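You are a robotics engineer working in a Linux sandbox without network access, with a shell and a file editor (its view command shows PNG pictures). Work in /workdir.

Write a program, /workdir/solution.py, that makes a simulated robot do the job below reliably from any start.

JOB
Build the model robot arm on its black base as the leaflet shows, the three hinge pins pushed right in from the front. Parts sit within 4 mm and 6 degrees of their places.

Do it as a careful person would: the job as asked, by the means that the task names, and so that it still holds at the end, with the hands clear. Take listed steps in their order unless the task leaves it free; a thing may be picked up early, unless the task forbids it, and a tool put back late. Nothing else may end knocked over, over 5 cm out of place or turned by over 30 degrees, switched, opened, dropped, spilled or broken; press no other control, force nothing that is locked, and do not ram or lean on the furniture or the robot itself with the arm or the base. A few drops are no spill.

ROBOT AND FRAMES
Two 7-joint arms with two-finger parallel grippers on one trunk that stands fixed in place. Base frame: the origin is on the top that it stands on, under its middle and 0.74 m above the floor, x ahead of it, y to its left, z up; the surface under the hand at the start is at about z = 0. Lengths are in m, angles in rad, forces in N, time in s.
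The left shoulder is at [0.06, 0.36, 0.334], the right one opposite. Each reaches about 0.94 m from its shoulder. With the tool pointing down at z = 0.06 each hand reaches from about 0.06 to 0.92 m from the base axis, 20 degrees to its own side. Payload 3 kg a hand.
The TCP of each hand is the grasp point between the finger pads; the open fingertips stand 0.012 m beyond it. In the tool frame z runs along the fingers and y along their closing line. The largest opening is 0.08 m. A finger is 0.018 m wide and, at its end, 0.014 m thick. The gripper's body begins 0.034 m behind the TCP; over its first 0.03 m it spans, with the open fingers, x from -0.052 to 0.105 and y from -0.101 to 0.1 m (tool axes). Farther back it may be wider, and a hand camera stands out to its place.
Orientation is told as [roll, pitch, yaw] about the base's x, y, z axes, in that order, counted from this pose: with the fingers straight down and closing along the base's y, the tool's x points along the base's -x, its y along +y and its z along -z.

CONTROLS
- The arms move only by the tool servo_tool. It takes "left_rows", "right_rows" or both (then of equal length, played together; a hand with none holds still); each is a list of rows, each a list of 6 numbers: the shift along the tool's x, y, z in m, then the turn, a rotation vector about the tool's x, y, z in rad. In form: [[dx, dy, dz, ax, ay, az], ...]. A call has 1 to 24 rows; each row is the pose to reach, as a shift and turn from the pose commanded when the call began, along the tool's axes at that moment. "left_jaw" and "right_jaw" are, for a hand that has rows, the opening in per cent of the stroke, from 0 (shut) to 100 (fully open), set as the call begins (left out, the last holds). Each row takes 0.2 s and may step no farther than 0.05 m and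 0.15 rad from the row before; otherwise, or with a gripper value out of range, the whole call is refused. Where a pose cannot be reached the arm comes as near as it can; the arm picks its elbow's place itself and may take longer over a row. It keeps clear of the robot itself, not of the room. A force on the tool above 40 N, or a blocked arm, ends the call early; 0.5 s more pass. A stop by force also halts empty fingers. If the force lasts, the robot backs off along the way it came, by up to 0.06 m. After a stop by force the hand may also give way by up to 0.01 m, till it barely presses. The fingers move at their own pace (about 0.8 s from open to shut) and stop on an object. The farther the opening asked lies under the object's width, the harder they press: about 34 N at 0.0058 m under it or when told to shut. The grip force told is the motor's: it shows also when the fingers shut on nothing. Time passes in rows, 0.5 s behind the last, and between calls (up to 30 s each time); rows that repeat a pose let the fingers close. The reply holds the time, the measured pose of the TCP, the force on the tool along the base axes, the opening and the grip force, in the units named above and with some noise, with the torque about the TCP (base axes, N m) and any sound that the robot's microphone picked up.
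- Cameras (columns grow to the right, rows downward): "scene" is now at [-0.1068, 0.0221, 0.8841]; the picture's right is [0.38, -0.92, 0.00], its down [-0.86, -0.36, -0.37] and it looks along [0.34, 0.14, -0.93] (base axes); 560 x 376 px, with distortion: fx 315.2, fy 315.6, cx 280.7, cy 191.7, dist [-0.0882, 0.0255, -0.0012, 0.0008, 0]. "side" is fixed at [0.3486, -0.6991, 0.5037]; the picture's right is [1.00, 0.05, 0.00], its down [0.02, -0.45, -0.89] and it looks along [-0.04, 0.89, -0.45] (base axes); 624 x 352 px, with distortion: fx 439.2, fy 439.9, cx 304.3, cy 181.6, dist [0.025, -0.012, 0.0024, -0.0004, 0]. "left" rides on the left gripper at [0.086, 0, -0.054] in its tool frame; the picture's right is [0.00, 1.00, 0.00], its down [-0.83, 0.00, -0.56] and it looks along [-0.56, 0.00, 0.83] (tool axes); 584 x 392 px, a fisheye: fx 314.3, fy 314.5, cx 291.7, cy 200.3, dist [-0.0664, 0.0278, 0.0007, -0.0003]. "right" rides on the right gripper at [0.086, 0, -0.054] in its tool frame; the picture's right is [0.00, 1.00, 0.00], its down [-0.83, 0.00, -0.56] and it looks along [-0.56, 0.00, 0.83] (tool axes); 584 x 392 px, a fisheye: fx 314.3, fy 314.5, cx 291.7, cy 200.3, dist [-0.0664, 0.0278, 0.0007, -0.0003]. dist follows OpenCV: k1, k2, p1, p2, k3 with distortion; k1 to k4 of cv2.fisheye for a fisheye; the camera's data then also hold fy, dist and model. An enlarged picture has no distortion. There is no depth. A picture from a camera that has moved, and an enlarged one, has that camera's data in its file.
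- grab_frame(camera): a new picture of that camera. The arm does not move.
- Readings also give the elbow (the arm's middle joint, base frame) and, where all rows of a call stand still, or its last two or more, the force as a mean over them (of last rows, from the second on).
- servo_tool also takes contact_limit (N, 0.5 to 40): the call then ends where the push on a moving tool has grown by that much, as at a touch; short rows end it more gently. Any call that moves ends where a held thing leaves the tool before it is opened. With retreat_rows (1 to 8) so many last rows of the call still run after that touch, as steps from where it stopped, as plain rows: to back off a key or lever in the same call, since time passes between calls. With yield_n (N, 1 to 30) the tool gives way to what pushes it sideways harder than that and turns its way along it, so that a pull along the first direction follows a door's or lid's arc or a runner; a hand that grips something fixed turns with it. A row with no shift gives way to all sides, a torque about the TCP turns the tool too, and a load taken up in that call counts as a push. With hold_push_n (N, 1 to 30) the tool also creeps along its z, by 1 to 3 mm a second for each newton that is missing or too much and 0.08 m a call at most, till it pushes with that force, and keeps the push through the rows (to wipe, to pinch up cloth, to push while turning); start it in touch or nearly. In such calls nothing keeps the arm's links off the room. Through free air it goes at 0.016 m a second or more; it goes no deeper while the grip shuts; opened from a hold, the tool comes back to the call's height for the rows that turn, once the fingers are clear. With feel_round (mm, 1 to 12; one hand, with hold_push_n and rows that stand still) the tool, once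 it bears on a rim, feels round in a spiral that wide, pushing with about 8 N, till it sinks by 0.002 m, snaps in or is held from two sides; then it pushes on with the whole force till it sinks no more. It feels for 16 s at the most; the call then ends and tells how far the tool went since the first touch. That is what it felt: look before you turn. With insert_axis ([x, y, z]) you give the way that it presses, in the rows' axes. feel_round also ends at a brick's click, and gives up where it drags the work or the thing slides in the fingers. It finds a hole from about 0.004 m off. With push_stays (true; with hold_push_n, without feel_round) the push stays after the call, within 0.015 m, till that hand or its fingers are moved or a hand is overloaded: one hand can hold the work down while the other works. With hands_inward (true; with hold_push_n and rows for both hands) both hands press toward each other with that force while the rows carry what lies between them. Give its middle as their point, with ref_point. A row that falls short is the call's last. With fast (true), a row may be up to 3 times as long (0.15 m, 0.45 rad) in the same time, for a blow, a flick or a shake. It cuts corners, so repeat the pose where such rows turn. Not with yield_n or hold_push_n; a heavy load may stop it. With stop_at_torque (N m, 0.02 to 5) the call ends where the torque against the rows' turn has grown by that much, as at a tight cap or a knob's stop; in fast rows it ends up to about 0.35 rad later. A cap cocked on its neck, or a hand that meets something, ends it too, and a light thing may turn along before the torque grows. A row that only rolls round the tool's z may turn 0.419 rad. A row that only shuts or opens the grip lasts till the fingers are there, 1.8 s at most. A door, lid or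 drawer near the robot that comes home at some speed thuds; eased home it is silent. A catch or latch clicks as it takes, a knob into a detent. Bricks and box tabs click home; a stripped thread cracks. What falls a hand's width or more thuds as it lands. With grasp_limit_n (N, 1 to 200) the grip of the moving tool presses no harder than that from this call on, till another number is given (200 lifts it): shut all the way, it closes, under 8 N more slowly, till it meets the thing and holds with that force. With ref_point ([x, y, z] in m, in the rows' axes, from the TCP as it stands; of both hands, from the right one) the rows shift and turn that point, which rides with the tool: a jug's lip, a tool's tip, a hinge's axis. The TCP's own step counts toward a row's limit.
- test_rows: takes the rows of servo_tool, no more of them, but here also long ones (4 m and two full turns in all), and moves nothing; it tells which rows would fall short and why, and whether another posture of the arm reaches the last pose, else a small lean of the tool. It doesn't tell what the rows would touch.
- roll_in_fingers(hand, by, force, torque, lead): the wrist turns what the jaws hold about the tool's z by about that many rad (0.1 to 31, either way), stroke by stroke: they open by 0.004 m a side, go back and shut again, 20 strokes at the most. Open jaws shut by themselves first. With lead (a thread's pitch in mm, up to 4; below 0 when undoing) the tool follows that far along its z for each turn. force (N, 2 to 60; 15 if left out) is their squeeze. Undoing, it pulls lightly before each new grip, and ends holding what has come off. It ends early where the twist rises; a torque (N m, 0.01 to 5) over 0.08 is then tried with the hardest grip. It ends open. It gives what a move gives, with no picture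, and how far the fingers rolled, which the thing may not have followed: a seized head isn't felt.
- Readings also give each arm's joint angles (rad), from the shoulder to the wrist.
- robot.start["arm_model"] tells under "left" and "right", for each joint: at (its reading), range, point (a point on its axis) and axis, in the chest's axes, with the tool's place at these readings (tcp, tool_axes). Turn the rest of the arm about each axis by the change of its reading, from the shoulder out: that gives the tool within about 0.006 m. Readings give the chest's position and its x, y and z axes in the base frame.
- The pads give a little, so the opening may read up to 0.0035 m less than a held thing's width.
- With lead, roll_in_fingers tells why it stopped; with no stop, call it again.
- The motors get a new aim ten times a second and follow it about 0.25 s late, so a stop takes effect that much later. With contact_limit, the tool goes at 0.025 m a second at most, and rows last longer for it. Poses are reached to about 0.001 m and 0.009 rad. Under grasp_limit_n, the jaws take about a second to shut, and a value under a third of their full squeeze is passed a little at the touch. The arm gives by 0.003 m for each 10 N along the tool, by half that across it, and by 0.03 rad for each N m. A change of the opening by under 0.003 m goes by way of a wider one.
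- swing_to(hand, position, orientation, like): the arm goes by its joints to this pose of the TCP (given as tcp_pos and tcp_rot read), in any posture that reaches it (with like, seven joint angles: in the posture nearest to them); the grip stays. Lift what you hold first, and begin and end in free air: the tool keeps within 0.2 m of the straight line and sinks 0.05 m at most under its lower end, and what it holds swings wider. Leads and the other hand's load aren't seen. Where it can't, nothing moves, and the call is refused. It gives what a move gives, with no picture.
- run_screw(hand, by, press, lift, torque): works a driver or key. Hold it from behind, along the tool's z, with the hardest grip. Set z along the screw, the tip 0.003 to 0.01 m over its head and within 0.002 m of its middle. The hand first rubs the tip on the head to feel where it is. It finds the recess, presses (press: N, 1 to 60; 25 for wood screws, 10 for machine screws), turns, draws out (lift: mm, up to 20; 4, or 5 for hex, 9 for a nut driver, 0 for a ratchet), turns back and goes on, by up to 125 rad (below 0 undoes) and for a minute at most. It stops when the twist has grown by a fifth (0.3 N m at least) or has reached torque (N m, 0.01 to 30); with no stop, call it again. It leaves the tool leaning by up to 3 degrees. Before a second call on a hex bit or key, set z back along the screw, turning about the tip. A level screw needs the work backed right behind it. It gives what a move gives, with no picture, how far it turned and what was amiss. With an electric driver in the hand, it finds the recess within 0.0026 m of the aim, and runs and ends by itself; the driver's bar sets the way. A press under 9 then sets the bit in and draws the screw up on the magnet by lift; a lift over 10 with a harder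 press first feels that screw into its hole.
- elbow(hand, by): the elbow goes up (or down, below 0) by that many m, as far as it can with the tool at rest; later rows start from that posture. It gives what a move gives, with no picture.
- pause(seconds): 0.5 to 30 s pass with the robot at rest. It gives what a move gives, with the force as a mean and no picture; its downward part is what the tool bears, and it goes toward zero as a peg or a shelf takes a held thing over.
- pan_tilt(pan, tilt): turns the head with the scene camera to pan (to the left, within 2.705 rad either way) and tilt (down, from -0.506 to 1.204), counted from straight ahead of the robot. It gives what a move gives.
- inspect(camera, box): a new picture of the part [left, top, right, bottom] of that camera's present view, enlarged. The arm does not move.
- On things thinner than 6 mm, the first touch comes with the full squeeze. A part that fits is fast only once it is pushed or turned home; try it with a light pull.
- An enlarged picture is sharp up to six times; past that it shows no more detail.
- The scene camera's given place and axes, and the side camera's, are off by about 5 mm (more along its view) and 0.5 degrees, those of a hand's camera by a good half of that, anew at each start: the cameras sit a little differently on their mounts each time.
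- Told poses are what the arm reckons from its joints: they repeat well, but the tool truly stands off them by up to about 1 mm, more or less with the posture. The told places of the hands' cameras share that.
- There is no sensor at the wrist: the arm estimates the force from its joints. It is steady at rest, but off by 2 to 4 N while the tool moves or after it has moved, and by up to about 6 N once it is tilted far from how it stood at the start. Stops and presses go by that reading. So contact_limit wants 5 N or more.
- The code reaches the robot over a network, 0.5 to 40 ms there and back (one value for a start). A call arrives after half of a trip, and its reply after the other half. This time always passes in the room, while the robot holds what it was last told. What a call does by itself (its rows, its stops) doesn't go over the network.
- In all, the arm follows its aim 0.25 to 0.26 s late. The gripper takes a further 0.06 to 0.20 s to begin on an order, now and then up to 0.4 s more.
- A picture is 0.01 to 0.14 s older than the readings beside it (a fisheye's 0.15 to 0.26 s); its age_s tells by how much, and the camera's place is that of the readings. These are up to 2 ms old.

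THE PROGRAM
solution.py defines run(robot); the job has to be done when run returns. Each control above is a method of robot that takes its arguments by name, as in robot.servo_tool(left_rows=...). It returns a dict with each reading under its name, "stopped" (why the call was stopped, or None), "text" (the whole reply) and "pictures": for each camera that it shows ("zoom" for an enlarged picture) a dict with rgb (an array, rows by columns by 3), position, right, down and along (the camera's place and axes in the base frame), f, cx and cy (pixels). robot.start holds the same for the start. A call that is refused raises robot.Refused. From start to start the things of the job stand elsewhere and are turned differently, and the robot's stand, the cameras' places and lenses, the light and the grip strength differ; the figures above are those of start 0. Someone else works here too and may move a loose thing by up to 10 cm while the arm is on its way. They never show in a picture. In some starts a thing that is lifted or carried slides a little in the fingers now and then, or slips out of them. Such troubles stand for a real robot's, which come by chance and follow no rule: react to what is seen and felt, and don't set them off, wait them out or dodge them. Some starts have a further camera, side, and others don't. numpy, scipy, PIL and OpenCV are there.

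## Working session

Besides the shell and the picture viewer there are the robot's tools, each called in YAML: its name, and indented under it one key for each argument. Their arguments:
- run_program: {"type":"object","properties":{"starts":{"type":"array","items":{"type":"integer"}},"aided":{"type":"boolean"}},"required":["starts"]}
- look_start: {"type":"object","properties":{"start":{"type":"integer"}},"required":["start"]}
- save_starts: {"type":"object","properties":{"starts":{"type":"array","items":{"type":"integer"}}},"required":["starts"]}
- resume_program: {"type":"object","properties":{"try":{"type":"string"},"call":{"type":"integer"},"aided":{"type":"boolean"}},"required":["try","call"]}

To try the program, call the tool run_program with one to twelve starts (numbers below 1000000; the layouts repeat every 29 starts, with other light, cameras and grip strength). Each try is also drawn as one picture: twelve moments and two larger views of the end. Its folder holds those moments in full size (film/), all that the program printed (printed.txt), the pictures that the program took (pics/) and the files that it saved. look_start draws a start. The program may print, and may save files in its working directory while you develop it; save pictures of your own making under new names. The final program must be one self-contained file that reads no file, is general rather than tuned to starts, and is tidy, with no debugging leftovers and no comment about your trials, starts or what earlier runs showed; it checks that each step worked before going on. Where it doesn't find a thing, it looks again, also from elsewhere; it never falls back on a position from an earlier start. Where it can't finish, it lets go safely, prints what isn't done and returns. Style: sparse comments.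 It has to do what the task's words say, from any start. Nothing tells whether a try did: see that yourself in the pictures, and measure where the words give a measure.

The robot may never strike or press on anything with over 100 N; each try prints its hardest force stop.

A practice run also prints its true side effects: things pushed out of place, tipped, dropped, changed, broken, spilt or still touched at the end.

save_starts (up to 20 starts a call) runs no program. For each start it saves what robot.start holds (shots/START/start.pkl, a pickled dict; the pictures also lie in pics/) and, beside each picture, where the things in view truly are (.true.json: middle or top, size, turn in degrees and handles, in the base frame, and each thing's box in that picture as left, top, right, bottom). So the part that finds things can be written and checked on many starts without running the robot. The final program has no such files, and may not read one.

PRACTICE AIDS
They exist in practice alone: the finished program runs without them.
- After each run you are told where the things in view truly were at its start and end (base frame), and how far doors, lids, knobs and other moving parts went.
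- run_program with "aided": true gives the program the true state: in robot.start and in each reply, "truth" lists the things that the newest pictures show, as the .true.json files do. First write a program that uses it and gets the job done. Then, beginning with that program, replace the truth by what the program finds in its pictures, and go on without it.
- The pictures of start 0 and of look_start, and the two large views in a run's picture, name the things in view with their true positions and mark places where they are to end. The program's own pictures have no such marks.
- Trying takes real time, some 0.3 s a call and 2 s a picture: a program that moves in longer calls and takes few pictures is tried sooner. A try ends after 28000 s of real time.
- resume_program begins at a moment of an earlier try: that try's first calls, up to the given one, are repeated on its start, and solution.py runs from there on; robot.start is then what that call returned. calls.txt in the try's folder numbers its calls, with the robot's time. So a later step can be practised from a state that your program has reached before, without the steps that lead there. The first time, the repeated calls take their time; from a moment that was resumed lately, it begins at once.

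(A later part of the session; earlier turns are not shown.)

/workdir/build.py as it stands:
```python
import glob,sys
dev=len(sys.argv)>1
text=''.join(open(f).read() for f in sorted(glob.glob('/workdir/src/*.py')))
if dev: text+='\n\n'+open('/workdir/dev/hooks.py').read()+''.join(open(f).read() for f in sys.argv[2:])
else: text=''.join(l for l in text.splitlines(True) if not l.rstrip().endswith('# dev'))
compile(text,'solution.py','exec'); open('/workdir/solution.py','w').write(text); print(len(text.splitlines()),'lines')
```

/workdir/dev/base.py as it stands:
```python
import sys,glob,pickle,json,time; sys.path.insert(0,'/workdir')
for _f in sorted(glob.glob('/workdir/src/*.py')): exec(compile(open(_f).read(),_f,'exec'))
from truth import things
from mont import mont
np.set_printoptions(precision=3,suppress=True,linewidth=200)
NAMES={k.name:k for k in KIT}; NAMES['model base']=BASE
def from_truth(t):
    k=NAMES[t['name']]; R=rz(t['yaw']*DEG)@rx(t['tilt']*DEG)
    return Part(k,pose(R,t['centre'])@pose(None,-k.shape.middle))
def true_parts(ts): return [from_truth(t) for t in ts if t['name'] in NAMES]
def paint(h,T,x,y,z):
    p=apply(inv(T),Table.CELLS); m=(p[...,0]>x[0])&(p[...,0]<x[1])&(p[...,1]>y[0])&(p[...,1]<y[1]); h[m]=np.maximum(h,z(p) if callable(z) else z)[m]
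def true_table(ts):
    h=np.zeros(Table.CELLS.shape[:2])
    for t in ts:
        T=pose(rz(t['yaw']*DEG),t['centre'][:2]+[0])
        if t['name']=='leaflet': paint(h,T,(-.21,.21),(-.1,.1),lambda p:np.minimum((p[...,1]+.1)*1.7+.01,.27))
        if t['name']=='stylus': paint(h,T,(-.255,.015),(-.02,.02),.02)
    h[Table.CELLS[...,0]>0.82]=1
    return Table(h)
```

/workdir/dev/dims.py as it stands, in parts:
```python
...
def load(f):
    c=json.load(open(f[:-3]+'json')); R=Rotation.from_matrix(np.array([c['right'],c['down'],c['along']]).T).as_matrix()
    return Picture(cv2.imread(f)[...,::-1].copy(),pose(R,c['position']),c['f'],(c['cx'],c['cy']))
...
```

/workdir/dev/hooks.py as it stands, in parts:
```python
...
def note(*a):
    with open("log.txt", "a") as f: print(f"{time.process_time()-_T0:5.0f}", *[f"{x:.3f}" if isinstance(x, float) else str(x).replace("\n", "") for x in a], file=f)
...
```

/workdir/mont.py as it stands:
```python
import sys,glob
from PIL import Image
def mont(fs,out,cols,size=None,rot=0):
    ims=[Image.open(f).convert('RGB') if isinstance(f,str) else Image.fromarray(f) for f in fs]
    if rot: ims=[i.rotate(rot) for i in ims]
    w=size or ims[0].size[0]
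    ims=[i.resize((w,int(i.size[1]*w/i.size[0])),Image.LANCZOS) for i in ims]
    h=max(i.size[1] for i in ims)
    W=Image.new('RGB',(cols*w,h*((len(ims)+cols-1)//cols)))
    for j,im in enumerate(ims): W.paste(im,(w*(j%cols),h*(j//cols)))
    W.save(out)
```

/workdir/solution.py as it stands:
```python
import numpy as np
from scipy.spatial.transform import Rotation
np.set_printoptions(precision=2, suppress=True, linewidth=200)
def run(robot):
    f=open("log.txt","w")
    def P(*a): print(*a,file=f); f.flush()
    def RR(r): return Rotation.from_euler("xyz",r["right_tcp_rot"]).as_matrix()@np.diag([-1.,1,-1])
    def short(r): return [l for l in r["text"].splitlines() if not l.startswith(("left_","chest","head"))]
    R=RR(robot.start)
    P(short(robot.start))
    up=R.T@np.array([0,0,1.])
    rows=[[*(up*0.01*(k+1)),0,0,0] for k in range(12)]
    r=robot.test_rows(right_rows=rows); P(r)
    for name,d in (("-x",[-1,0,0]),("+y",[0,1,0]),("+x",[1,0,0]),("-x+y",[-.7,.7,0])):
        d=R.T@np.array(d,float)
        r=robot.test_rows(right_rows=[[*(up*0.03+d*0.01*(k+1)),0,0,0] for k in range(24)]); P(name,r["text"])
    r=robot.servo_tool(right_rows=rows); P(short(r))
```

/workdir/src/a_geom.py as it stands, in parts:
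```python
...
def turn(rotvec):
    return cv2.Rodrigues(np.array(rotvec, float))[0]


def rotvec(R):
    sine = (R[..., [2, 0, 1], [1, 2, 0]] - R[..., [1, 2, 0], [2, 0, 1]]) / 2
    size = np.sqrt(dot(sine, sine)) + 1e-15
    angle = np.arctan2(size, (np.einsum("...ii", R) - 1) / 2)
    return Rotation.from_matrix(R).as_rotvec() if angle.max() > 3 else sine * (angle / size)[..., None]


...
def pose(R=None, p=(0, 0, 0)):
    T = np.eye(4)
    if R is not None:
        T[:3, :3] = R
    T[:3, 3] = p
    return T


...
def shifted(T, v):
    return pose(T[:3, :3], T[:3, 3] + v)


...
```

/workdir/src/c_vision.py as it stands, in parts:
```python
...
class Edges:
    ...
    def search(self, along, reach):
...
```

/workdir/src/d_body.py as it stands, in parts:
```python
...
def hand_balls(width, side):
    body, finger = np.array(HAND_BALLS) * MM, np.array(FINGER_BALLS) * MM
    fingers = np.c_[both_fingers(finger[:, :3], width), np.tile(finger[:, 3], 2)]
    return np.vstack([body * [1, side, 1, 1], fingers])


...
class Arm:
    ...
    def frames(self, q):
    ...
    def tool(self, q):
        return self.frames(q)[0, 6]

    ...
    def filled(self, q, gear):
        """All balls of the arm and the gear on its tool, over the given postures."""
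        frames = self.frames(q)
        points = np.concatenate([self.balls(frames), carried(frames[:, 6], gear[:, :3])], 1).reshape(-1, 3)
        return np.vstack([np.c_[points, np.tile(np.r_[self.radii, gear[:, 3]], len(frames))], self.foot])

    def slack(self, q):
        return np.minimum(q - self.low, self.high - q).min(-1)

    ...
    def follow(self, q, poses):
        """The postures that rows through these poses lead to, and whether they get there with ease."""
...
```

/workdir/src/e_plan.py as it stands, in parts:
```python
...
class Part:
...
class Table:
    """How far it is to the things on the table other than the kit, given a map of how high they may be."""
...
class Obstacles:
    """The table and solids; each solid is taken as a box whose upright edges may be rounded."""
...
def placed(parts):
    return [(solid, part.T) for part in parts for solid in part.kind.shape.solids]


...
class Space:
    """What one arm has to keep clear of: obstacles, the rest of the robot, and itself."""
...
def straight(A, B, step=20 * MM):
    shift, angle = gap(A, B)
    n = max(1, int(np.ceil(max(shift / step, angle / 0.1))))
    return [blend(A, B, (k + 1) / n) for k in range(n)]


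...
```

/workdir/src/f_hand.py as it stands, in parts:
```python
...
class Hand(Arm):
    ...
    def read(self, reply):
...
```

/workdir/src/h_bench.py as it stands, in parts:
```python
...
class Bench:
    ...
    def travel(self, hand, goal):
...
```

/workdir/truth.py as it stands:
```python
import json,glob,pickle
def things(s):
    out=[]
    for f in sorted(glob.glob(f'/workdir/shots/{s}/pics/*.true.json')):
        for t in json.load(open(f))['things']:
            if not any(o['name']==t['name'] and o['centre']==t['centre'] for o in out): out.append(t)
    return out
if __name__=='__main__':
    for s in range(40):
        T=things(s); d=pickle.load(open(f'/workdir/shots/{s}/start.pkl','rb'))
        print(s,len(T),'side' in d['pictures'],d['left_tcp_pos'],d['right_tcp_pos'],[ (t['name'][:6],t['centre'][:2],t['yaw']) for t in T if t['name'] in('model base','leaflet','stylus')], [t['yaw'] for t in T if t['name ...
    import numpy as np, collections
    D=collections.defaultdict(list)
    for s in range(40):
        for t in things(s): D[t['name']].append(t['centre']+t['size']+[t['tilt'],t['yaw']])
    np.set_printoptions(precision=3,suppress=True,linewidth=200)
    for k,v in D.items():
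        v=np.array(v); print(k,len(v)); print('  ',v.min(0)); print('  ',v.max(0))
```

```bash
cd /workdir; export OMP_NUM_THREADS=1 OPENBLAS_NUM_THREADS=1
cat > /tmp/t1.py <<'E'
exec(open('/workdir/dev/base.py').read())
st=pickle.load(open('/workdir/shots/11/start.pkl','rb'))
L,R=Arm(st,'left'),Arm(st,'right')
ql=np.array([-1.051, 0.311, 1.152, 2.398, 0.204, 1.147, -1.555])
for q in ([1.121, 0.801, 0.244, 1.782, -0.003, 0.611, -1.772],[1.108, 0.661, 0.257, 1.826, 0.024, 0.705, -1.773],[0.997, 0.658, 0.358, 1.819, -0.066, 0.737, -1.731]):
    a=R.filled(np.array(q),hand_balls(.058,R.side)); b=L.filled(ql,hand_balls(.08,L.side))
    d=np.linalg.norm(a[:,None,:3]-b[:,:3],axis=2)-a[:,None,3]-b[:,3]
    for k in np.argsort(d.ravel())[:6]:
        i,j=np.unravel_index(k,d.shape); print(i,j,round(d[i,j]*1e3,1),a[i],b[j])
    print()
print(R.owner, len(R.owner))
print(json.dumps(st['arm_model']['right']))
E
python /tmp/t1.py
```

```text
48 59 34.6 [0.156 0.273 0.085 0.028] [0.06  0.36  0.05  0.072]
30 6 37.0 [0.225 0.268 0.257 0.046] [0.122 0.324 0.334 0.057]
55 69 37.1 [0.184 0.307 0.012 0.014] [0.1   0.33  0.01  0.036]
34 59 39.2 [0.197 0.354 0.067 0.027] [0.06  0.36  0.05  0.072]
56 69 40.2 [0.187 0.308 0.028 0.015] [0.1   0.33  0.01  0.036]
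41 59 41.0 [0.201 0.344 0.094 0.036] [0.06  0.36  0.05  0.072]

30 6 15.9 [0.226 0.267 0.322 0.046] [0.122 0.324 0.334 0.057]
31 6 17.7 [0.219 0.267 0.285 0.048] [0.122 0.324 0.334 0.057]
26 6 18.1 [0.122 0.204 0.301 0.05 ] [0.122 0.324 0.334 0.057]
29 6 32.7 [0.209 0.226 0.291 0.048] [0.122 0.324 0.334 0.057]
27 6 34.2 [0.158 0.193 0.295 0.05 ] [0.122 0.324 0.334 0.057]
32 6 38.0 [0.211 0.268 0.24  0.046] [0.122 0.324 0.334 0.057]

26 6 20.9 [0.137 0.199 0.314 0.05 ] [0.122 0.324 0.334 0.057]
31 6 23.4 [0.231 0.267 0.298 0.048] [0.122 0.324 0.334 0.057]
30 6 26.3 [0.238 0.266 0.335 0.046] [0.122 0.324 0.334 0.057]
32 6 38.2 [0.223 0.267 0.254 0.046] [0.122 0.324 0.334 0.057]
27 6 38.8 [0.173 0.19  0.307 0.05 ] [0.122 0.324 0.334 0.057]
29 6 39.3 [0.222 0.225 0.304 0.048] [0.122 0.324 0.334 0.057]

[0 0 0 0 0 1 1 1 1 1 2 2 2 2 2 3 3 3 3 3 4 4 4 4 4 4 4 4 5 5 5 5 5 6] 34
{"at": [0.14015, -0.04067, 0.07714, 2.12215, 0.00349, 1.05924, 0.21572], "range": [[-2.86234, 2.86234], [-1.72788, 1.72788], [-2.86234, 2.86234], [0.10472, 3.03687], [-2.86234, 2.86234], [-0.57596, 3.12414], [-3.64774, 2.07694]], "point": [[0.06, -0.36, 0.0], [0.06, -0.36, 0.0], [0.0473, -0.3618, 0.3158], [0.1278, -0.344, 0.3191], [0.4944, -0.2635, 0.2033], [0.4944, -0.2635, 0.2033], [0.5804, -0.2447, 0.0964]], "axis": [[0.0, 0.0, 1.0], [-0.1397, 0.9902, 0.0], [-0.0402, -0.0057, 0.9992], [-0.2155, 0.9765, -0.0031], [0.8521, 0.1865, -0.489], [-0.2138, 0.9769, -0.0001], [0.0007, 0.0, -1.0]], "slides": [false, false, false, false, false, false, false], "tcp": [0.5805, -0.2447, -0.0036], "tool_axes": [[-1.0, 0.0003, -0.0007], [0.0003, 1.0, 0.0], [0.0007, 0.0, -1.0]]}
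```

```bash
cd /workdir; export OMP_NUM_THREADS=1 OPENBLAS_NUM_THREADS=1; cat > dev/x_self.py <<'E'
def run(robot):
    job = Job(robot); rng = np.random.default_rng(int(robot.start["left_tcp_pos"][0]*1e4))
    job.table = Table(np.where(Table.CELLS[..., 0] > 0.33, 0.28, 0.1)); job.parts=[Part(RING,pose(None,(2,2,0)))]
    free = Obstacles(None, placed(job.parts))
    out = []
    for setup in range(8):
        for hand in job.hands:
            for _ in range(200):
                q = PARKED + rng.normal(0, 1, 7) * [0.8, 0.25, 0.5, 0.3, 0.4, 0.3, 1.2]
                q[5] = q[1]*0 + rng.uniform(0.7, 1.8)
                if hand.slack(q) > 0.2 and job.space(hand).room(q, hand.gear).min() > 10 * MM and hand.tool(q)[2,3]>0.33 and hand.tool(q)[0,3]<0.55:
                    try: job.travel(hand, q)
                    except Mishap as e: note(e)
                    break
        for hand in job.hands:
            other = job.other(hand)
            space = Space(hand, free, other.filled(other.q, other.gear)); space.shy = 0
            n = 0
            for _ in range(600):
                c = [hand.shoulder, other.shoulder, np.zeros(3), other.shoulder][rng.integers(4)]
                a = rng.uniform(-1.7, 1.7); r = rng.uniform(0.05, 0.14)
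                T = pose(turn(rng.normal(0, 0.4, 3)) @ rz(rng.uniform(-3.1, 3.1)) @ FINGERS_DOWN, (c[0] + r * np.cos(a), c[1] + r * np.sin(a), rng.uniform(0.01, 0.16)))
                V = shifted(T, [rng.uniform(.1,.2)*np.cos(a), rng.uniform(.1,.2)*np.sin(a), rng.uniform(0,.15)])
                first = straight(hand.T, V, 20 * MM); poses = first + straight(V, T, 5 * MM)
                trail = hand.follow(hand.q, poses)[0][0]
                room = space.room(trail, hand.gear).min(1)
                k = np.argmax(room < 39 * MM)
                if room[-1] > -5 * MM or k <= len(first): continue
                poses = poses[:k + 20]
                if not hand.follow(hand.q, poses)[1][0]: continue
                rows = [V] + poses[k - 1:]
                steps = inv(hand.T) @ np.array(rows)
                try: r = robot.test_rows(**{hand.name + "_rows": np.c_[steps[:, :3, 3], rotvec(steps[:, :3, :3])].tolist()})
                except robot.Refused as e: note(e); continue
                out.append(dict(hand=hand.name, other=other.q, trail=trail[k - 1:k + 20], text=r["text"]))
                n += 1
                if n >= 22: break
            pickle.dump(out, open("self.pkl", "wb")); note(setup, hand.name, n)
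E
python build.py dev dev/x_self.py
```

```text
1592 lines
```

run_program:
  starts: [11]

```text
start 11: the program ran to its end; ended at 291 s after 196 calls; force stops 1, the hardest at 40 N; side effects: none; picture: runs/013_start11/film.png
truly, at the start (base frame, m): model base middle [0.334, 0.09, 0.032], turned -81.0 degrees; dial ring middle [0.181, 0.269, 0.005], turned 176.0 degrees; turret middle [0.132, 0.086, 0.035], turned -70.0 degrees; lower arm middle [0.375, 0.222, 0.01], turned -87.0 degrees; elbow housing middle [0.325, 0.386, 0.045], turned -49.0 degrees; forearm middle [0.24, -0.185, 0.016], turned -96.0 degrees; wrist housing middle [0.172, -0.15, 0.018], turned -89.0 degrees; hinge pin middle [0.322, -0.024, 0.014], turned -88.0 degrees; hinge pin middle [0.323, -0.074, 0.014], turned -88.0 degrees; hinge pin middle [0.325, -0.123, 0.014], turned -88.0 degrees; axis motor middle [0.18, -0.326, 0.02], turned 120.0 degrees; axis motor middle [0.467, -0.137, 0.02], turned 65.0 degrees; axis motor middle [0.431, 0.06, 0.02], turned 24.0 degrees; tool flange middle [0.521, -0.192, 0.018], turned -55.0 degrees; stylus middle [0.399, -0.272, 0.046], turned -91.0 degrees; leaflet middle [0.647, 0.14, 0.133], turned -87.0 degrees
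truly, at the end (base frame, m): model base middle [0.334, 0.09, 0.032], turned -81.0 degrees; dial ring middle [0.181, 0.269, 0.005], turned 176.0 degrees; turret middle [0.132, 0.086, 0.035], turned -70.0 degrees; lower arm middle [0.375, 0.222, 0.01], turned -87.0 degrees; elbow housing middle [0.325, 0.386, 0.045], turned -49.0 degrees; forearm middle [0.24, -0.185, 0.016], turned -96.0 degrees; wrist housing middle [0.172, -0.15, 0.018], turned -89.0 degrees; hinge pin middle [0.322, -0.024, 0.014], turned -88.0 degrees; hinge pin middle [0.323, -0.074, 0.014], turned -88.0 degrees; hinge pin middle [0.325, -0.123, 0.014], turned -88.0 degrees; axis motor middle [0.18, -0.326, 0.02], turned 120.0 degrees; axis motor middle [0.467, -0.137, 0.02], turned 65.0 degrees; axis motor middle [0.431, 0.06, 0.02], turned 24.0 degrees; tool flange middle [0.521, -0.192, 0.018], turned -55.0 degrees; stylus middle [0.399, -0.272, 0.046], turned -91.0 degrees
```

```bash
cd /workdir; export OMP_NUM_THREADS=1 OPENBLAS_NUM_THREADS=1; cut -c1-260 runs/013_start11/log.txt | head -70; cat > /tmp/t2.py <<'E'
exec(open('/workdir/dev/base.py').read())
import re
st=pickle.load(open('/workdir/shots/11/start.pkl','rb'))
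A={n:Arm(st,n) for n in ('left','right')}
D=pickle.load(open('/workdir/runs/013_start11/self.pkl','rb'))
print(len(D))
for d in D:
    m=re.search(r'\(row (\d+): ([^;]*); short by ([\d.]+)',d['text'])
    if not m: print('OK',d['text'][:80]); continue
    row=int(m[1]); a=A[d['hand']]; o=A['left' if d['hand']=='right' else 'right']
    if row<3: print('early',row,m[2]); continue
    q=d['trail'][row-2]
    x=a.filled(q,hand_balls(.08,a.side))[:-12]; 
    res=[]
    for nm,y,sl in (('other',o.filled(d['other'],hand_balls(.08,o.side))[:-12],0),('ofoot',o.foot,0),('mast',np.array(MAST)*MM,0),('foot',a.foot,20),('self',x[:15],26)):
        dd=np.linalg.norm(x[sl:,None,:3]-y[:,:3],axis=2)-x[sl:,None,3]-y[:,3]
        i,j=np.unravel_index(dd.argmin(),dd.shape); res.append((round(dd.min()*1e3),nm,i+sl,j))
    print(d['hand'][0],row,m[2][19:],m[3],*[tuple(map(str,r)) for r in sorted(res)[:2]])
E
python /tmp/t2.py | tr -d "'" | awk 'NR<=120'
```

```text
    1 swing left t 2.500 dq [ 0.01  0.   -0.01 -0.   -0.    0.    0.  ] err [ 0.04  0.59  0.08 -4.7   3.58 -1.76] 
    1 swing left t 4.400 dq [ 0.02  0.   -0.01 -0.01 -0.01  0.    0.  ] err [ 0.08  0.03  0.33  1.59  2.86 -0.39] 
    1 swing left t 6.100 dq [ 0.09 -0.01 -0.09  0.02 -0.01 -0.01  0.  ] err [-1.07  1.11 -0.57  2.73 -4.95  2.26] 
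    1 swing left t 7.800 dq [ 0.03  0.   -0.04 -0.    0.02  0.   -0.01] err [-1.56  0.46 -0.35 -2.02  1.08 -0.08] 
    1 swing right t 10.800 dq [ 0.03 -0.   -0.02  0.01 -0.02 -0.01  0.01] err [ 0.71  0.47 -0.86 -1.63 -1.37 -0.57] 
    1 swing right t 13.500 dq [ 0.03 -0.01  0.02  0.02 -0.06 -0.02  0.02] err [ 1.54 -0.46 -0.05  0.87 -1.01  2.49] 
    1 swing right t 15.900 dq [ 0.07 -0.   -0.07  0.    0.   -0.   -0.  ] err [-0.69  0.65  0.98 -3.46 -1.19 -1.28] 
   21 0 left 0
   41 0 right 1
   41 swing left t 57.900 dq [-0.02 -0.    0.02  0.   -0.    0.   -0.  ] err [-0.44 -0.27 -0.28  0.63 -0.84 -2.48] 
   41 swing right t 61.400 dq [ 0.03  0.01 -0.01  0.   -0.02  0.    0.02] err [-0.46  0.54  0.59  1.7  -3.08 -1.76] 
   60 1 left 0
   78 1 right 6
   78 swing left t 101.100 dq [-0.14 -0.01  0.15  0.01 -0.02 -0.01  0.01] err [-1.39  1.31  0.12 -1.39 -0.03  1.86] 
   78 swing left t 104.000 dq [-0.3  -0.    0.34  0.01 -0.04 -0.01  0.01] err [ 0.38  0.09 -0.35 -1.22 -0.11  0.35] 
   78 swing right t 106.800 dq [-0.14  0.    0.14 -0.   -0.01  0.01  0.  ] err [ 0.65  0.4  -0.05  4.38  0.62  3.36] 
   95 2 left 7
  104 2 right 22
  104 swing left t 137.900 dq [ 0.02 -0.   -0.01  0.01 -0.01 -0.01 -0.  ] err [ 0.43 -0.33 -0.21 -1.75 -3.97 -1.25] 
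  104 swing right t 140.900 dq [-0.01  0.    0.02 -0.   -0.01  0.01  0.  ] err [ 0.12 -0.77  0.43 -3.43  3.21 -1.28] 
  104 swing right t 143.900 dq [-0.04  0.    0.05  0.   -0.03 -0.01  0.01] err [ 0.03  0.45  0.12 -1.13 -0.76 -1.49] 
  119 3 left 0
  123 3 right 22
  123 swing left t 165.800 dq [ 0.01 -0.   -0.01  0.    0.    0.    0.  ] err [-0.68  0.93 -0.4  -5.05 -0.61 -2.82] 
  123 swing right t 168.200 dq [-0.01  0.    0.02 -0.   -0.01  0.    0.01] err [-0.45  1.88 -0.3  -0.74  1.31  2.7 ] 
  123 swing right t 169.200 dq [ 0.48 -0.06  0.08  0.11  0.33 -0.15 -0.23] err [-367.17  259.36   90.88  247.82  -73.47  752.04] stopped (right hand): the force on the tool passed its limit at 40 N (the readings are from after the stop); the commanded pose is 
  123 the right arm was stopped: stopped (right hand): the force on the tool passed its limit at 40 N (the readings are from after the stop); the commanded pose is now the measured one
  142 4 left 18
  148 4 right 22
  148 swing left t 196.800 dq [-0.09  0.    0.09  0.    0.   -0.   -0.  ] err [ 0.27 -0.45  0.25  1.87 -1.   -0.59] 
  148 swing right t 200.700 dq [ 0.06  0.   -0.06 -0.   -0.01  0.    0.  ] err [ 0.62 -0.37 -0.15 -4.68 -0.4   0.93] 
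  167 5 left 0
  173 5 right 22
  173 refused it found no way there; nothing moved
  173 refused it found no way there; nothing moved
  173 refused it found no way there; nothing moved
  173 no way for the left arm
  173 swing right t 228.300 dq [ 0.36 -0.   -0.37 -0.    0.03  0.01 -0.01] err [ 0.1  -0.67  0.3  -1.98  2.75  0.15] 
  192 6 left 0
  200 6 right 22
  200 swing left t 258.500 dq [ 0.03 -0.   -0.05  0.01  0.02 -0.01 -0.01] err [-0.26  0.48 -0.19  2.31 -2.76 -1.08] 
  200 swing right t 262.800 dq [ 0.05  0.01 -0.03 -0.01 -0.02  0.01  0.01] err [ 0.24 -0.23 -0.39 -1.39  2.89 -3.09] 
  220 7 left 6
  227 7 right 22
170
OK every row is in reach
r 17 the robots body 0.006 (3, mast, 13, 13) (34, ofoot, 55, 1)
r 22 the robots body 0.004 (-38, mast, 54, 7) (200, ofoot, 48, 5)
OK every row is in reach
OK every row is in reach
r 12 the robots body 0.007 (11, other, 26, 6) (44, ofoot, 52, 0)
OK every row is in reach
OK every row is in reach
OK every row is in reach
l 6 the other arm 0.004 (21, other, 30, 6) (92, ofoot, 46, 0)
l 17 the other arm 0.008 (-16, other, 26, 6) (62, ofoot, 46, 0)
OK every row is in reach
OK every row is in reach
l 20 the robots body 0.003 (-23, mast, 34, 10) (129, other, 46, 6)
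r 5 the robots body 0.007 (28, other, 48, 0) (31, ofoot, 45, 0)
r 8 the robots body 0.007 (21, other, 34, 0) (37, ofoot, 34, 0)
r 4 the robots body 0.006 (33, other, 34, 0) (35, ofoot, 34, 0)
r 6 the robots body 0.007 (22, ofoot, 52, 1) (38, other, 46, 0)
r 5 the robots body 0.003 (28, other, 41, 0) (42, ofoot, 34, 0)
OK every row is in reach
r 8 the robots body 0.007 (14, other, 40, 1) (39, ofoot, 52, 0)
OK every row is in reach
r 7 the robots body 0.003 (21, other, 34, 1) (49, ofoot, 55, 0)
r 11 the robots body 0.005 (1, other, 34, 0) (21, ofoot, 34, 0)
r 4 the robots body 0.004 (35, other, 26, 6) (41, ofoot, 55, 0)
OK every row is in reach
r 16 the other arm 0.006 (-4, other, 41, 1) (33, ofoot, 34, 0)
r 5 the robots body 0.003 (30, other, 40, 0) (39, ofoot, 40, 0)
r 10 the other arm 0.007 (2, other, 48, 0) (30, ofoot, 48, 0)
r 4 the robots body 0.005 (35, other, 34, 0) (43, ofoot, 34, 0)
r 7 the robots body 0.003 (15, other, 34, 0) (32, ofoot, 34, 0)
r 9 the other arm 0.004 (18, other, 49, 4) (85, ofoot, 48, 0)
OK every row is in reach
r 14 the other arm 0.007 (5, other, 45, 2) (39, ofoot, 52, 0)
r 20 the robots body 0.006 (-38, mast, 45, 7) (155, ofoot, 48, 5)
r 6 the robots body 0.006 (23, other, 46, 0) (31, ofoot, 52, 1)
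r 7 the robots body 0.005 (23, other, 40, 1) (41, ofoot, 52, 0)
OK every row is in reach
r 18 the robots body 0.006 (-36, mast, 46, 9) (147, other, 50, 6)
r 10 the other arm 0.005 (6, other, 31, 6) (61, ofoot, 48, 0)
r 19 the robots body 0.004 (-5, other, 26, 3) (39, ofoot, 46, 0)
r 4 the robots body 0.006 (30, other, 49, 1) (39, ofoot, 34, 0)
OK every row is in reach
r 9 the other arm 0.003 (8, other, 31, 5) (54, ofoot, 46, 0)
r 3 the robots body 0.004 (35, ofoot, 34, 0) (42, other, 41, 0)
r 13 the other arm 0.005 (-4, other, 41, 1) (36, ofoot, 34, 0)
r 8 the other arm 0.007 (15, other, 49, 4) (80, mast, 13, 16)
r 20 the robots body 0.005 (-27, mast, 40, 6) (91, other, 30, 6)
OK every row is in reach
r 18 the robots body 0.006 (-27, mast, 40, 9) (165, other, 48, 6)
r 10 the other arm 0.006 (5, other, 30, 5) (76, ofoot, 48, 0)
r 21 the other arm 0.005 (-21, other, 26, 5) (48, ofoot, 48, 0)
r 12 the other arm 0.005 (-1, other, 40, 1) (44, ofoot, 52, 0)
r 11 the other arm 0.003 (3, other, 41, 1) (35, ofoot, 34, 0)
r 10 the other arm 0.003 (10, other, 41, 3) (77, mast, 22, 15)
r 14 the other arm 0.007 (-4, other, 34, 1) (50, ofoot, 55, 0)
OK every row is in reach
r 4 the robots body 0.004 (33, ofoot, 40, 0) (39, other, 45, 0)
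l 20 the robots body 0.003 (-32, mast, 48, 7) (167, ofoot, 34, 4)
OK every row is in reach
OK every row is in reach
OK every row is in reach
l 6 the robots body 0.007 (25, ofoot, 52, 10) (47, other, 48, 0)
OK every row is in reach
l 3 the robots body 0.008 (38, other, 34, 0) (41, ofoot, 34, 0)
l 15 the other arm 0.007 (0, other, 41, 1) (28, ofoot, 34, 0)
l 3 the robots body 0.004 (39, ofoot, 55, 0) (44, other, 48, 0)
l 8 the robots body 0.006 (17, other, 30, 7) (38, ofoot, 48, 0)
l 6 the robots body 0.004 (22, other, 48, 0) (36, ofoot, 52, 1)
OK every row is in reach
l 6 the robots body 0.006 (28, other, 41, 1) (39, ofoot, 52, 0)
l 13 the other arm 0.004 (5, mast, 19, 16) (13, other, 31, 7)
l 9 the robots body 0.003 (8, other, 48, 1) (37, ofoot, 55, 0)
OK every row is in reach
l 3 the robots body 0.006 (37, other, 48, 0) (45, ofoot, 52, 1)
OK every row is in reach
OK every row is in reach
r 10 the robots body 0.006 (17, other, 34, 0) (35, ofoot, 55, 0)
OK every row is in reach
OK every row is in reach
OK every row is in reach
r 6 the robots body 0.006 (24, other, 40, 0) (37, ofoot, 40, 0)
r 14 the other arm 0.005 (-3, other, 40, 1) (41, ofoot, 52, 0)
OK every row is in reach
r 21 the robots body 0.005 (-22, mast, 46, 8) (109, other, 50, 6)
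OK every row is in reach
OK every row is in reach
r 9 the robots body 0.006 (12, other, 46, 0) (27, ofoot, 46, 0)
r 15 the other arm 0.005 (-12, other, 26, 6) (36, ofoot, 34, 0)
OK every row is in reach
r 10 the other arm 0.004 (12, other, 26, 6) (41, ofoot, 40, 0)
r 20 the robots body 0.004 (-26, mast, 44, 7) (172, foot, 34, 4)
OK every row is in reach
r 20 the robots body 0.004 (-36, mast, 40, 8) (133, self, 28, 6)
OK every row is in reach
r 4 the robots body 0.003 (33, ofoot, 52, 1) (41, other, 40, 0)
r 4 the robots body 0.005 (33, other, 34, 0) (35, ofoot, 34, 0)
r 20 the robots body 0.005 (-33, mast, 26, 10) (91, other, 30, 6)
r 8 the other arm 0.006 (13, other, 26, 6) (38, ofoot, 55, 0)
OK every row is in reach
r 13 the other arm 0.004 (-9, other, 46, 2) (89, ofoot, 52, 0)
early 2 the arm would meet the robots body
r 7 the other arm 0.004 (18, other, 26, 6) (44, ofoot, 40, 0)
r 21 the other arm 0.004 (-8, other, 26, 6) (83, ofoot, 48, 0)
r 21 the robots body 0.006 (-40, mast, 45, 8) (180, other, 31, 6)
r 9 the robots body 0.006 (13, other, 46, 0) (27, ofoot, 46, 0)
r 10 the other arm 0.003 (10, other, 26, 6) (31, ofoot, 46, 0)
r 17 the robots body 0.006 (-33, mast, 46, 9) (84, self, 26, 6)
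r 16 the other arm 0.007 (-8, other, 26, 6) (36, ofoot, 52, 5)
OK every row is in reach
r 16 the other arm 0.007 (-10, other, 40, 1) (39, ofoot, 52, 0)
r 11 the other arm 0.007 (13, other, 31, 6) (39, ofoot, 52, 0)
OK every row is in reach
r 8 the robots body 0.007 (16, other, 26, 6) (41, ofoot, 52, 0)
r 17 the robots body 0.007 (-23, mast, 50, 9) (133, other, 30, 6)
r 22 the robots body 0.007 (-34, mast, 45, 9) (120, self, 26, 6)
r 17 the robots body 0.004 (-10, other, 26, 6) (43, ofoot, 52, 0)
r 11 the other arm 0.003 (2, other, 34, 0) (23, ofoot, 34, 0)
OK every row is in reach
```

```bash
cd /workdir; ls runs/013_start11/film; grep -n -B3 -A2 "169" runs/013_start11/calls.txt | head -20; python - <<'E'
import pickle,numpy as np
exec(open('/workdir/dev/base.py').read())
st=pickle.load(open('/workdir/shots/11/start.pkl','rb'))
A={n:Arm(st,n) for n in ('left','right')}
D=pickle.load(open('/workdir/runs/013_start11/self.pkl','rb'))
last=None
for d in D:
    if last is None or not np.allclose(last,d['other']):
        o=A['left' if d['hand']=='right' else 'right']; F=o.frames(d['other'])[0]; print(o.name,d['other'],F[6,:3,3],F[6,:3,2],'elbow',F[3,:3,3],'wrist',F[5,:3,3])
    last=d['other']
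print({k:v['position'] for k,v in st['pictures'].items()})
E
```

```text
00_0s.png
01_13s.png
02_58s.png
03_91s.png
04_104s.png
05_119s.png
06_141s.png
07_168s.png
08_190s.png
09_220s.png
10_263s.png
11_291s.png
73-73 163.6 s test_rows
74-74 165.8 s swing_to
75-75 168.2 s swing_to
76:76 169.2 s swing_to
77-77 172.2 s test_rows
78-78 172.9 s test_rows
--
166-166 266.3 s test_rows
167-167 268.6 s test_rows
168-168 272.6 s test_rows
169:169 272.8 s test_rows
170-170 275.4 s test_rows
171-171 283.1 s test_rows
left [-1.468  0.332  0.147  1.073  0.154  1.199  1.634] [0.244 1.063 0.623] [ 0.301  0.454 -0.839] elbow [0.09  0.538 0.606] wrist [0.171 0.894 0.752]
left [-1.038  0.131 -0.677  1.196  0.705  1.189  1.312] [0.105 1.02  0.739] [ 0.47   0.621 -0.628] elbow [0.069 0.477 0.639] wrist [0.035 0.823 0.821]
right [-0.874  0.091  0.49   1.747 -0.817  1.524 -1.552] [ 0.52  -0.712  0.459] [-0.382 -0.599 -0.704] elbow [ 0.155 -0.413  0.642] wrist [ 0.518 -0.56   0.624]
left [ 0.236  0.058  0.309  0.78  -0.033  1.026  0.536] [0.541 0.087 0.989] [ 0.831 -0.476 -0.287] elbow [0.148 0.313 0.645] wrist [0.347 0.199 0.964]
left [ 0.634 -0.347  0.154  1.016  0.67   1.442 -2.093] [0.19  0.014 0.998] [ 0.072 -0.907 -0.416] elbow [0.028 0.368 0.659] wrist [0.139 0.232 1.01 ]
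right [ 0.431  0.387  0.023  1.157  0.229  0.899 -2.021] [ 0.75  -0.     0.589] [ 0.498  0.446 -0.744] elbow [ 0.237 -0.276  0.595] wrist [ 0.58  -0.11   0.688]
left [-0.194 -0.384  0.023  1.117 -0.314  1.124 -0.937] [0.419 0.463 1.03 ] [ 0.865  0.436 -0.25 ] elbow [0.019 0.35  0.658] wrist [0.212 0.381 0.998]
left [ 0.328 -0.045 -0.986  1.068  0.312  1.71  -0.173] [0.502 0.638 0.769] [ 0.487 -0.05  -0.872] elbow [0.112 0.415 0.652] wrist [0.335 0.6   0.916]
right [ 0.883 -0.342  0.318  1.616 -0.709  1.785 -1.374] [ 0.312 -0.02   0.709] [ 0.661 -0.268 -0.701] elbow [ 0.02  -0.368  0.658] wrist [ 0.132 -0.041  0.843]
left [-0.974  0.333 -0.166  1.157 -0.436  1.415 -0.981] [0.291 1.013 0.563] [-0.322  0.406 -0.855] elbow [0.15  0.517 0.606] wrist [0.315 0.854 0.721]
{'scene': array([-0.099,  0.006,  0.887]), 'right': array([ 0.494, -0.245,  0.384]), 'left': array([0.383, 0.278, 0.395]), 'side': array([ 0.577, -0.765,  0.435])}
```

View /workdir/runs/013_start11/film.png

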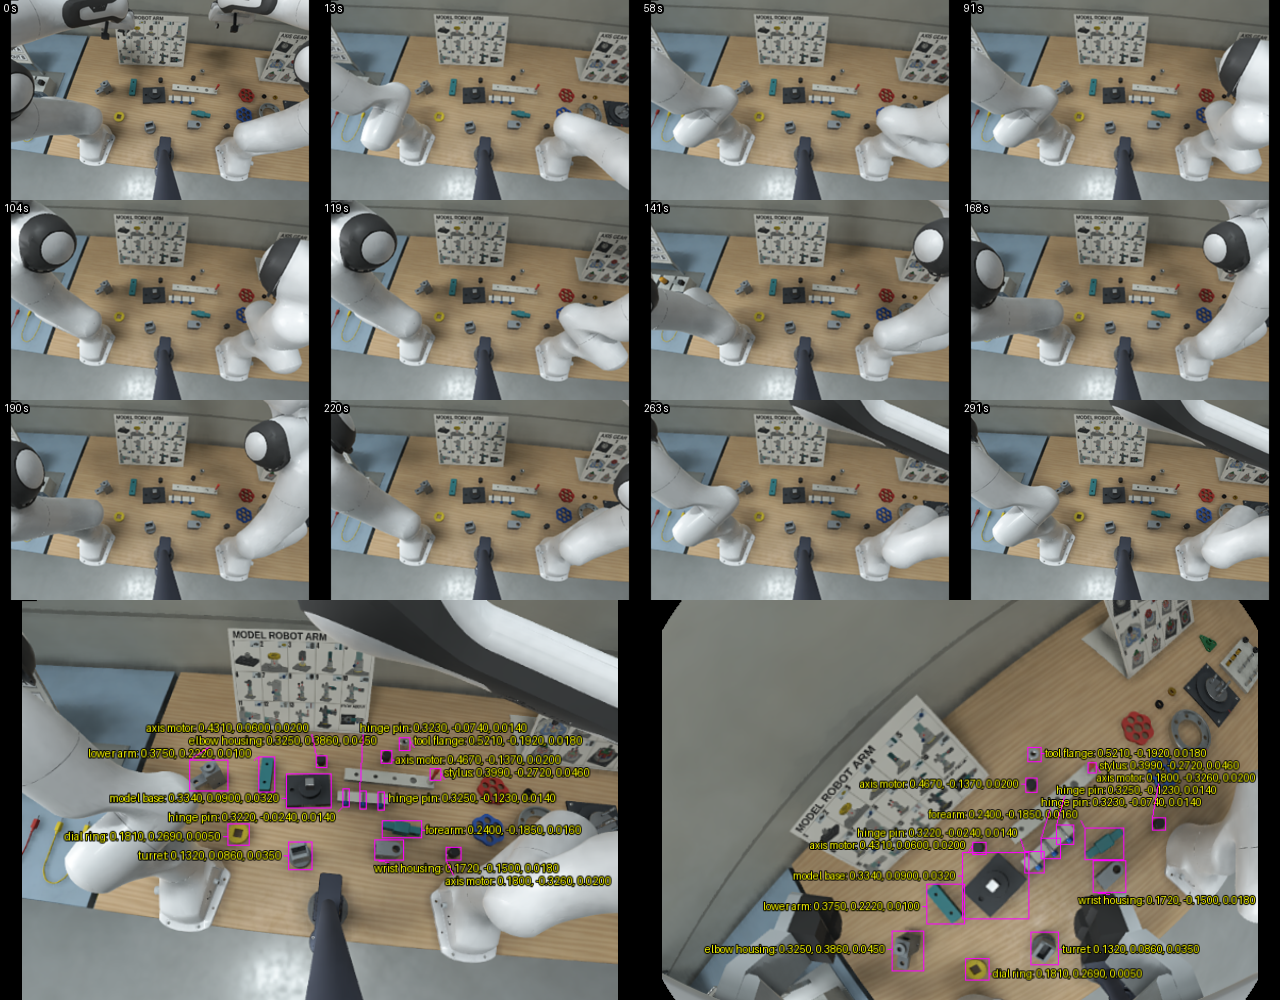

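```bash
cd /workdir; export OMP_NUM_THREADS=1 OPENBLAS_NUM_THREADS=1; cat > /tmp/t3.py <<'E'
exec(open('/workdir/dev/base.py').read())
import re
from scipy.optimize import least_squares
st=pickle.load(open('/workdir/shots/11/start.pkl','rb'))
A={n:Arm(st,n) for n in ('left','right')}
D=pickle.load(open('/workdir/runs/013_start11/self.pkl','rb'))
B=[];OK=[]
for d in D:
    m=re.search(r'\(row (\d+): ([^;]*); short by ([\d.]+)',d['text'])
    a=A[d['hand']]; o=A['left' if d['hand']=='right' else 'right']
    def X(q): return a.filled(q,hand_balls(.08,a.side))[:-12]
    def near(x):
        y=np.array(MAST)*MM
        return (np.linalg.norm(x[:,None,:3]-y[:,:3],axis=2)-x[:,None,3]-y[:,3]).min()
    if not m:
        x=X(d['trail'][-1]); 
        r=[(round((np.linalg.norm(x[sl:,None,:3]-y[:,:3],axis=2)-x[sl:,None,3]-y[:,3]).min()*1e3),nm) for nm,y,sl in (('other',o.filled(d['other'],hand_balls(.08,o.side))[:-12],0),('ofoot',o.foot,0),('mast',np.array(MAST)*MM,0),('foot',a.foot,20),('self',x[:15],26))]
        print('OK',sorted(r)[:2],end=' | '); continue
    row=int(m[1])
    if row<3 or 'body' not in m[2]: continue
    x=X((d['trail'][row-2]+d['trail'][row-3])/2)
    if near(x)<0.02: continue
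    x[:,:2]-=o.shoulder[:2]; x[:,1]*=o.side
    B.append(x[20:])
print(len(B))
def dist(p,x):
    c=p[:3]; return (np.linalg.norm(x[:,:3]-c,axis=1)-x[:,3]).min()-p[3]
r=least_squares(lambda p:[dist(p,x) for x in B],[0,0,.07,.12],loss='soft_l1',f_scale=.005); print(r.x,np.sort(r.fun*1e3).round())
def distb(p,x):
    c=p[:3]; d=np.maximum(abs(x[:,:3]-c)-p[3:6],0); return (np.linalg.norm(d,axis=1)-x[:,3]).min()-p[6]
r=least_squares(lambda p:[distb(p,x) for x in B],[0,0,.07,.02,.02,.05,.07],loss='soft_l1',f_scale=.005); print(r.x,np.sort(r.fun*1e3).round())
for x in B:
    c=r.x[:3]; d=np.linalg.norm(np.maximum(abs(x[:,:3]-c)-r.x[3:6],0),axis=1)-x[:,3]; k=d.argmin(); print(k+20,(x[k]*1e3).round(),round((d[k]-r.x[6])*1e3),end='; ')
E
python /tmp/t3.py
```

```text
OK [(-11, 'mast'), (12, 'other')] | OK [(-15, 'mast'), (142, 'self')] | OK [(-7, 'mast'), (74, 'other')] | OK [(-32, 'mast'), (169, 'foot')] | OK [(-36, 'mast'), (136, 'ofoot')] | OK [(-6, 'mast'), (88, 'other')] | OK [(15, 'mast'), (47, 'other')] | OK [(2, 'other'), (70, 'ofoot')] | OK [(-32, 'mast'), (113, 'other')] | OK [(-39, 'mast'), (71, 'self')] | OK [(-20, 'mast'), (102, 'other')] | OK [(-5, 'mast'), (86, 'self')] | OK [(5, 'mast'), (134, 'other')] | OK [(-35, 'mast'), (165, 'self')] | OK [(-11, 'mast'), (175, 'self')] | OK [(-19, 'mast'), (172, 'self')] | OK [(-13, 'mast'), (127, 'foot')] | OK [(-6, 'mast'), (130, 'other')] | OK [(-8, 'mast'), (73, 'other')] | OK [(-32, 'mast'), (100, 'self')] | OK [(-19, 'mast'), (144, 'other')] | OK [(-7, 'mast'), (71, 'self')] | OK [(-16, 'mast'), (179, 'self')] | OK [(-40, 'other'), (35, 'ofoot')] | OK [(-16, 'mast'), (131, 'other')] | OK [(1, 'other'), (69, 'ofoot')] | OK [(-21, 'mast'), (106, 'self')] | OK [(-26, 'mast'), (140, 'other')] | OK [(-21, 'mast'), (105, 'other')]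 | OK [(-23, 'mast'), (160, 'other')] | OK [(-13, 'mast'), (141, 'other')] | OK [(-39, 'mast'), (116, 'self')] | OK [(-26, 'mast'), (162, 'foot')] | OK [(-45, 'mast'), (144, 'self')] | OK [(-28, 'mast'), (136, 'ofoot')] | OK [(-18, 'mast'), (132, 'other')] | OK [(-25, 'mast'), (78, 'other')] | OK [(-40, 'mast'), (173, 'other')] | OK [(-3, 'mast'), (67, 'other')] | OK [(-8, 'mast'), (99, 'other')] | OK [(-31, 'mast'), (123, 'other')] | OK [(-32, 'mast'), (59, 'self')] | OK [(-32, 'mast'), (150, 'other')] | OK [(-14, 'mast'), (170, 'other')] | OK [(-44, 'mast'), (146, 'other')] | OK [(-28, 'mast'), (130, 'other')] | OK [(13, 'mast'), (85, 'self')] | OK [(-37, 'mast'), (51, 'self')] | OK [(-23, 'mast'), (109, 'self')] | OK [(-18, 'mast'), (132, 'other')] | OK [(-45, 'mast'), (156, 'other')] | OK [(-34, 'mast'), (122, 'other')] | OK [(-37, 'mast'), (146, 'other')] | OK [(-13, 'mast'), (186, 'ofoot')] | OK [(-16, 'mast'), (161, 'ofoot')] | OK [(-15, 'mast'), (142, 'ofoot')] | OK [(-11, 'mast'), (179, 'other')] | 47
[0.012 0.004 0.111 0.09 ] [-17. -12. -11.  -8.  -8.  -7.  -6.  -3.  -3.  -3.  -2.  -2.  -2.  -2.  -2.  -2.  -2.  -1.  -1.  -1.  -0.  -0.  -0.   0.   0.   1.   1.   1.   1.   1.   1.   1.   2.   2.   2.   3.   3.   3.   3.
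   4.   4.   5.   7.   7.   8.   9.  10.]
[-4.427  0.002  0.088  4.441  0.004  0.023  0.087] [-17. -12. -11.  -9.  -8.  -8.  -7.  -6.  -5.  -3.  -3.  -2.  -2.  -2.  -2.  -2.  -1.  -1.  -1.  -1.   0.   0.   0.   0.   0.   1.   1.   1.   1.   1.   1.   1.   2.   2.   2.   2.   3.   3.   4.
   4.   5.   6.   7.   7.   8.   8.  10.]
52 [ 98.  62. 144.  14.] 5; 45 [114.  58. 130.  36.] -9; 34 [ 86.  64. 176.  27.] -2; 34 [ 77.  91. 147.  27.] -3; 52 [106. -16.  76.  14.] -8; 34 [123.   7. 155.  27.] 4; 52 [ 99. -16. 165.  14.] 1; 55 [ 91.  67. 163.  14.] 10; 34 [ 65.  58. 175.  27.] -17; 55 [108.  36. 139.  14.] 1; 40 [102. -55. 164.  27.] 2; 34 [ 93.  79. 162.  27.] 4; 34 [ 76.  68. 175.  27.] -6; 46 [108.  13. 169.  26.] -2; 52 [106.  37. 143.  14.] 1; 46 [104.  45. 166.  26.] -1; 34 [124.  26. 137.  27.] 0; 34 [ 37. 120. 117.  27.] 2; 40 [ 62. 107. 113.  27.] -2; 48 [ 55. 111. 112.  28.] -2; 34 [102.  71. 151.  27.] 2; 55 [ 88.  77. 101.  14.] 1; 48 [ 70.  87. 172.  28.] 0; 52 [79. 85. 93. 14.] 1; 52 [ 92.  66. 134.  14.] 0; 55 [112.  27. 117.  14.] -1; 34 [126.  47. 132.  27.] 7; 55 [ 59.  94. 126.  14.] -1; 40 [ 49.  99. 169.  27.] 1; 46 [ 98.  -8. 169.  26.] -11; 40 [ 38. 117. 128.  27.] 0; 34 [ 71.  95. 147.  27.] -2; 46 [ 33.  93. 168.  26.] -8; 52 [112.  15. 143.  14.] 2; 52 [107.  45. 139.  14.] 3; 45 [102.  77. 154.  36.] -3; 40 [ 58.  84. 170.  27.] -7; 40 [ 88.  89. 158.  27.] 7; 40 [117.  13. 160.  27.] 0; 40 [104.  50. 164.  27.] -1; 48 [123.   3. 163.  28.] 6; 55 [103.  42.  88.  14.] -5; 48 [119.  34. 152.  28.] 1; 34 [ 43. 102. 171.  27.] 3; 34 [  5. 125. 140.  27.] 8; 52 [ 67.  96. 144.  14.] 8; 48 [ 96.  68. 101.  28.] -12; 
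```

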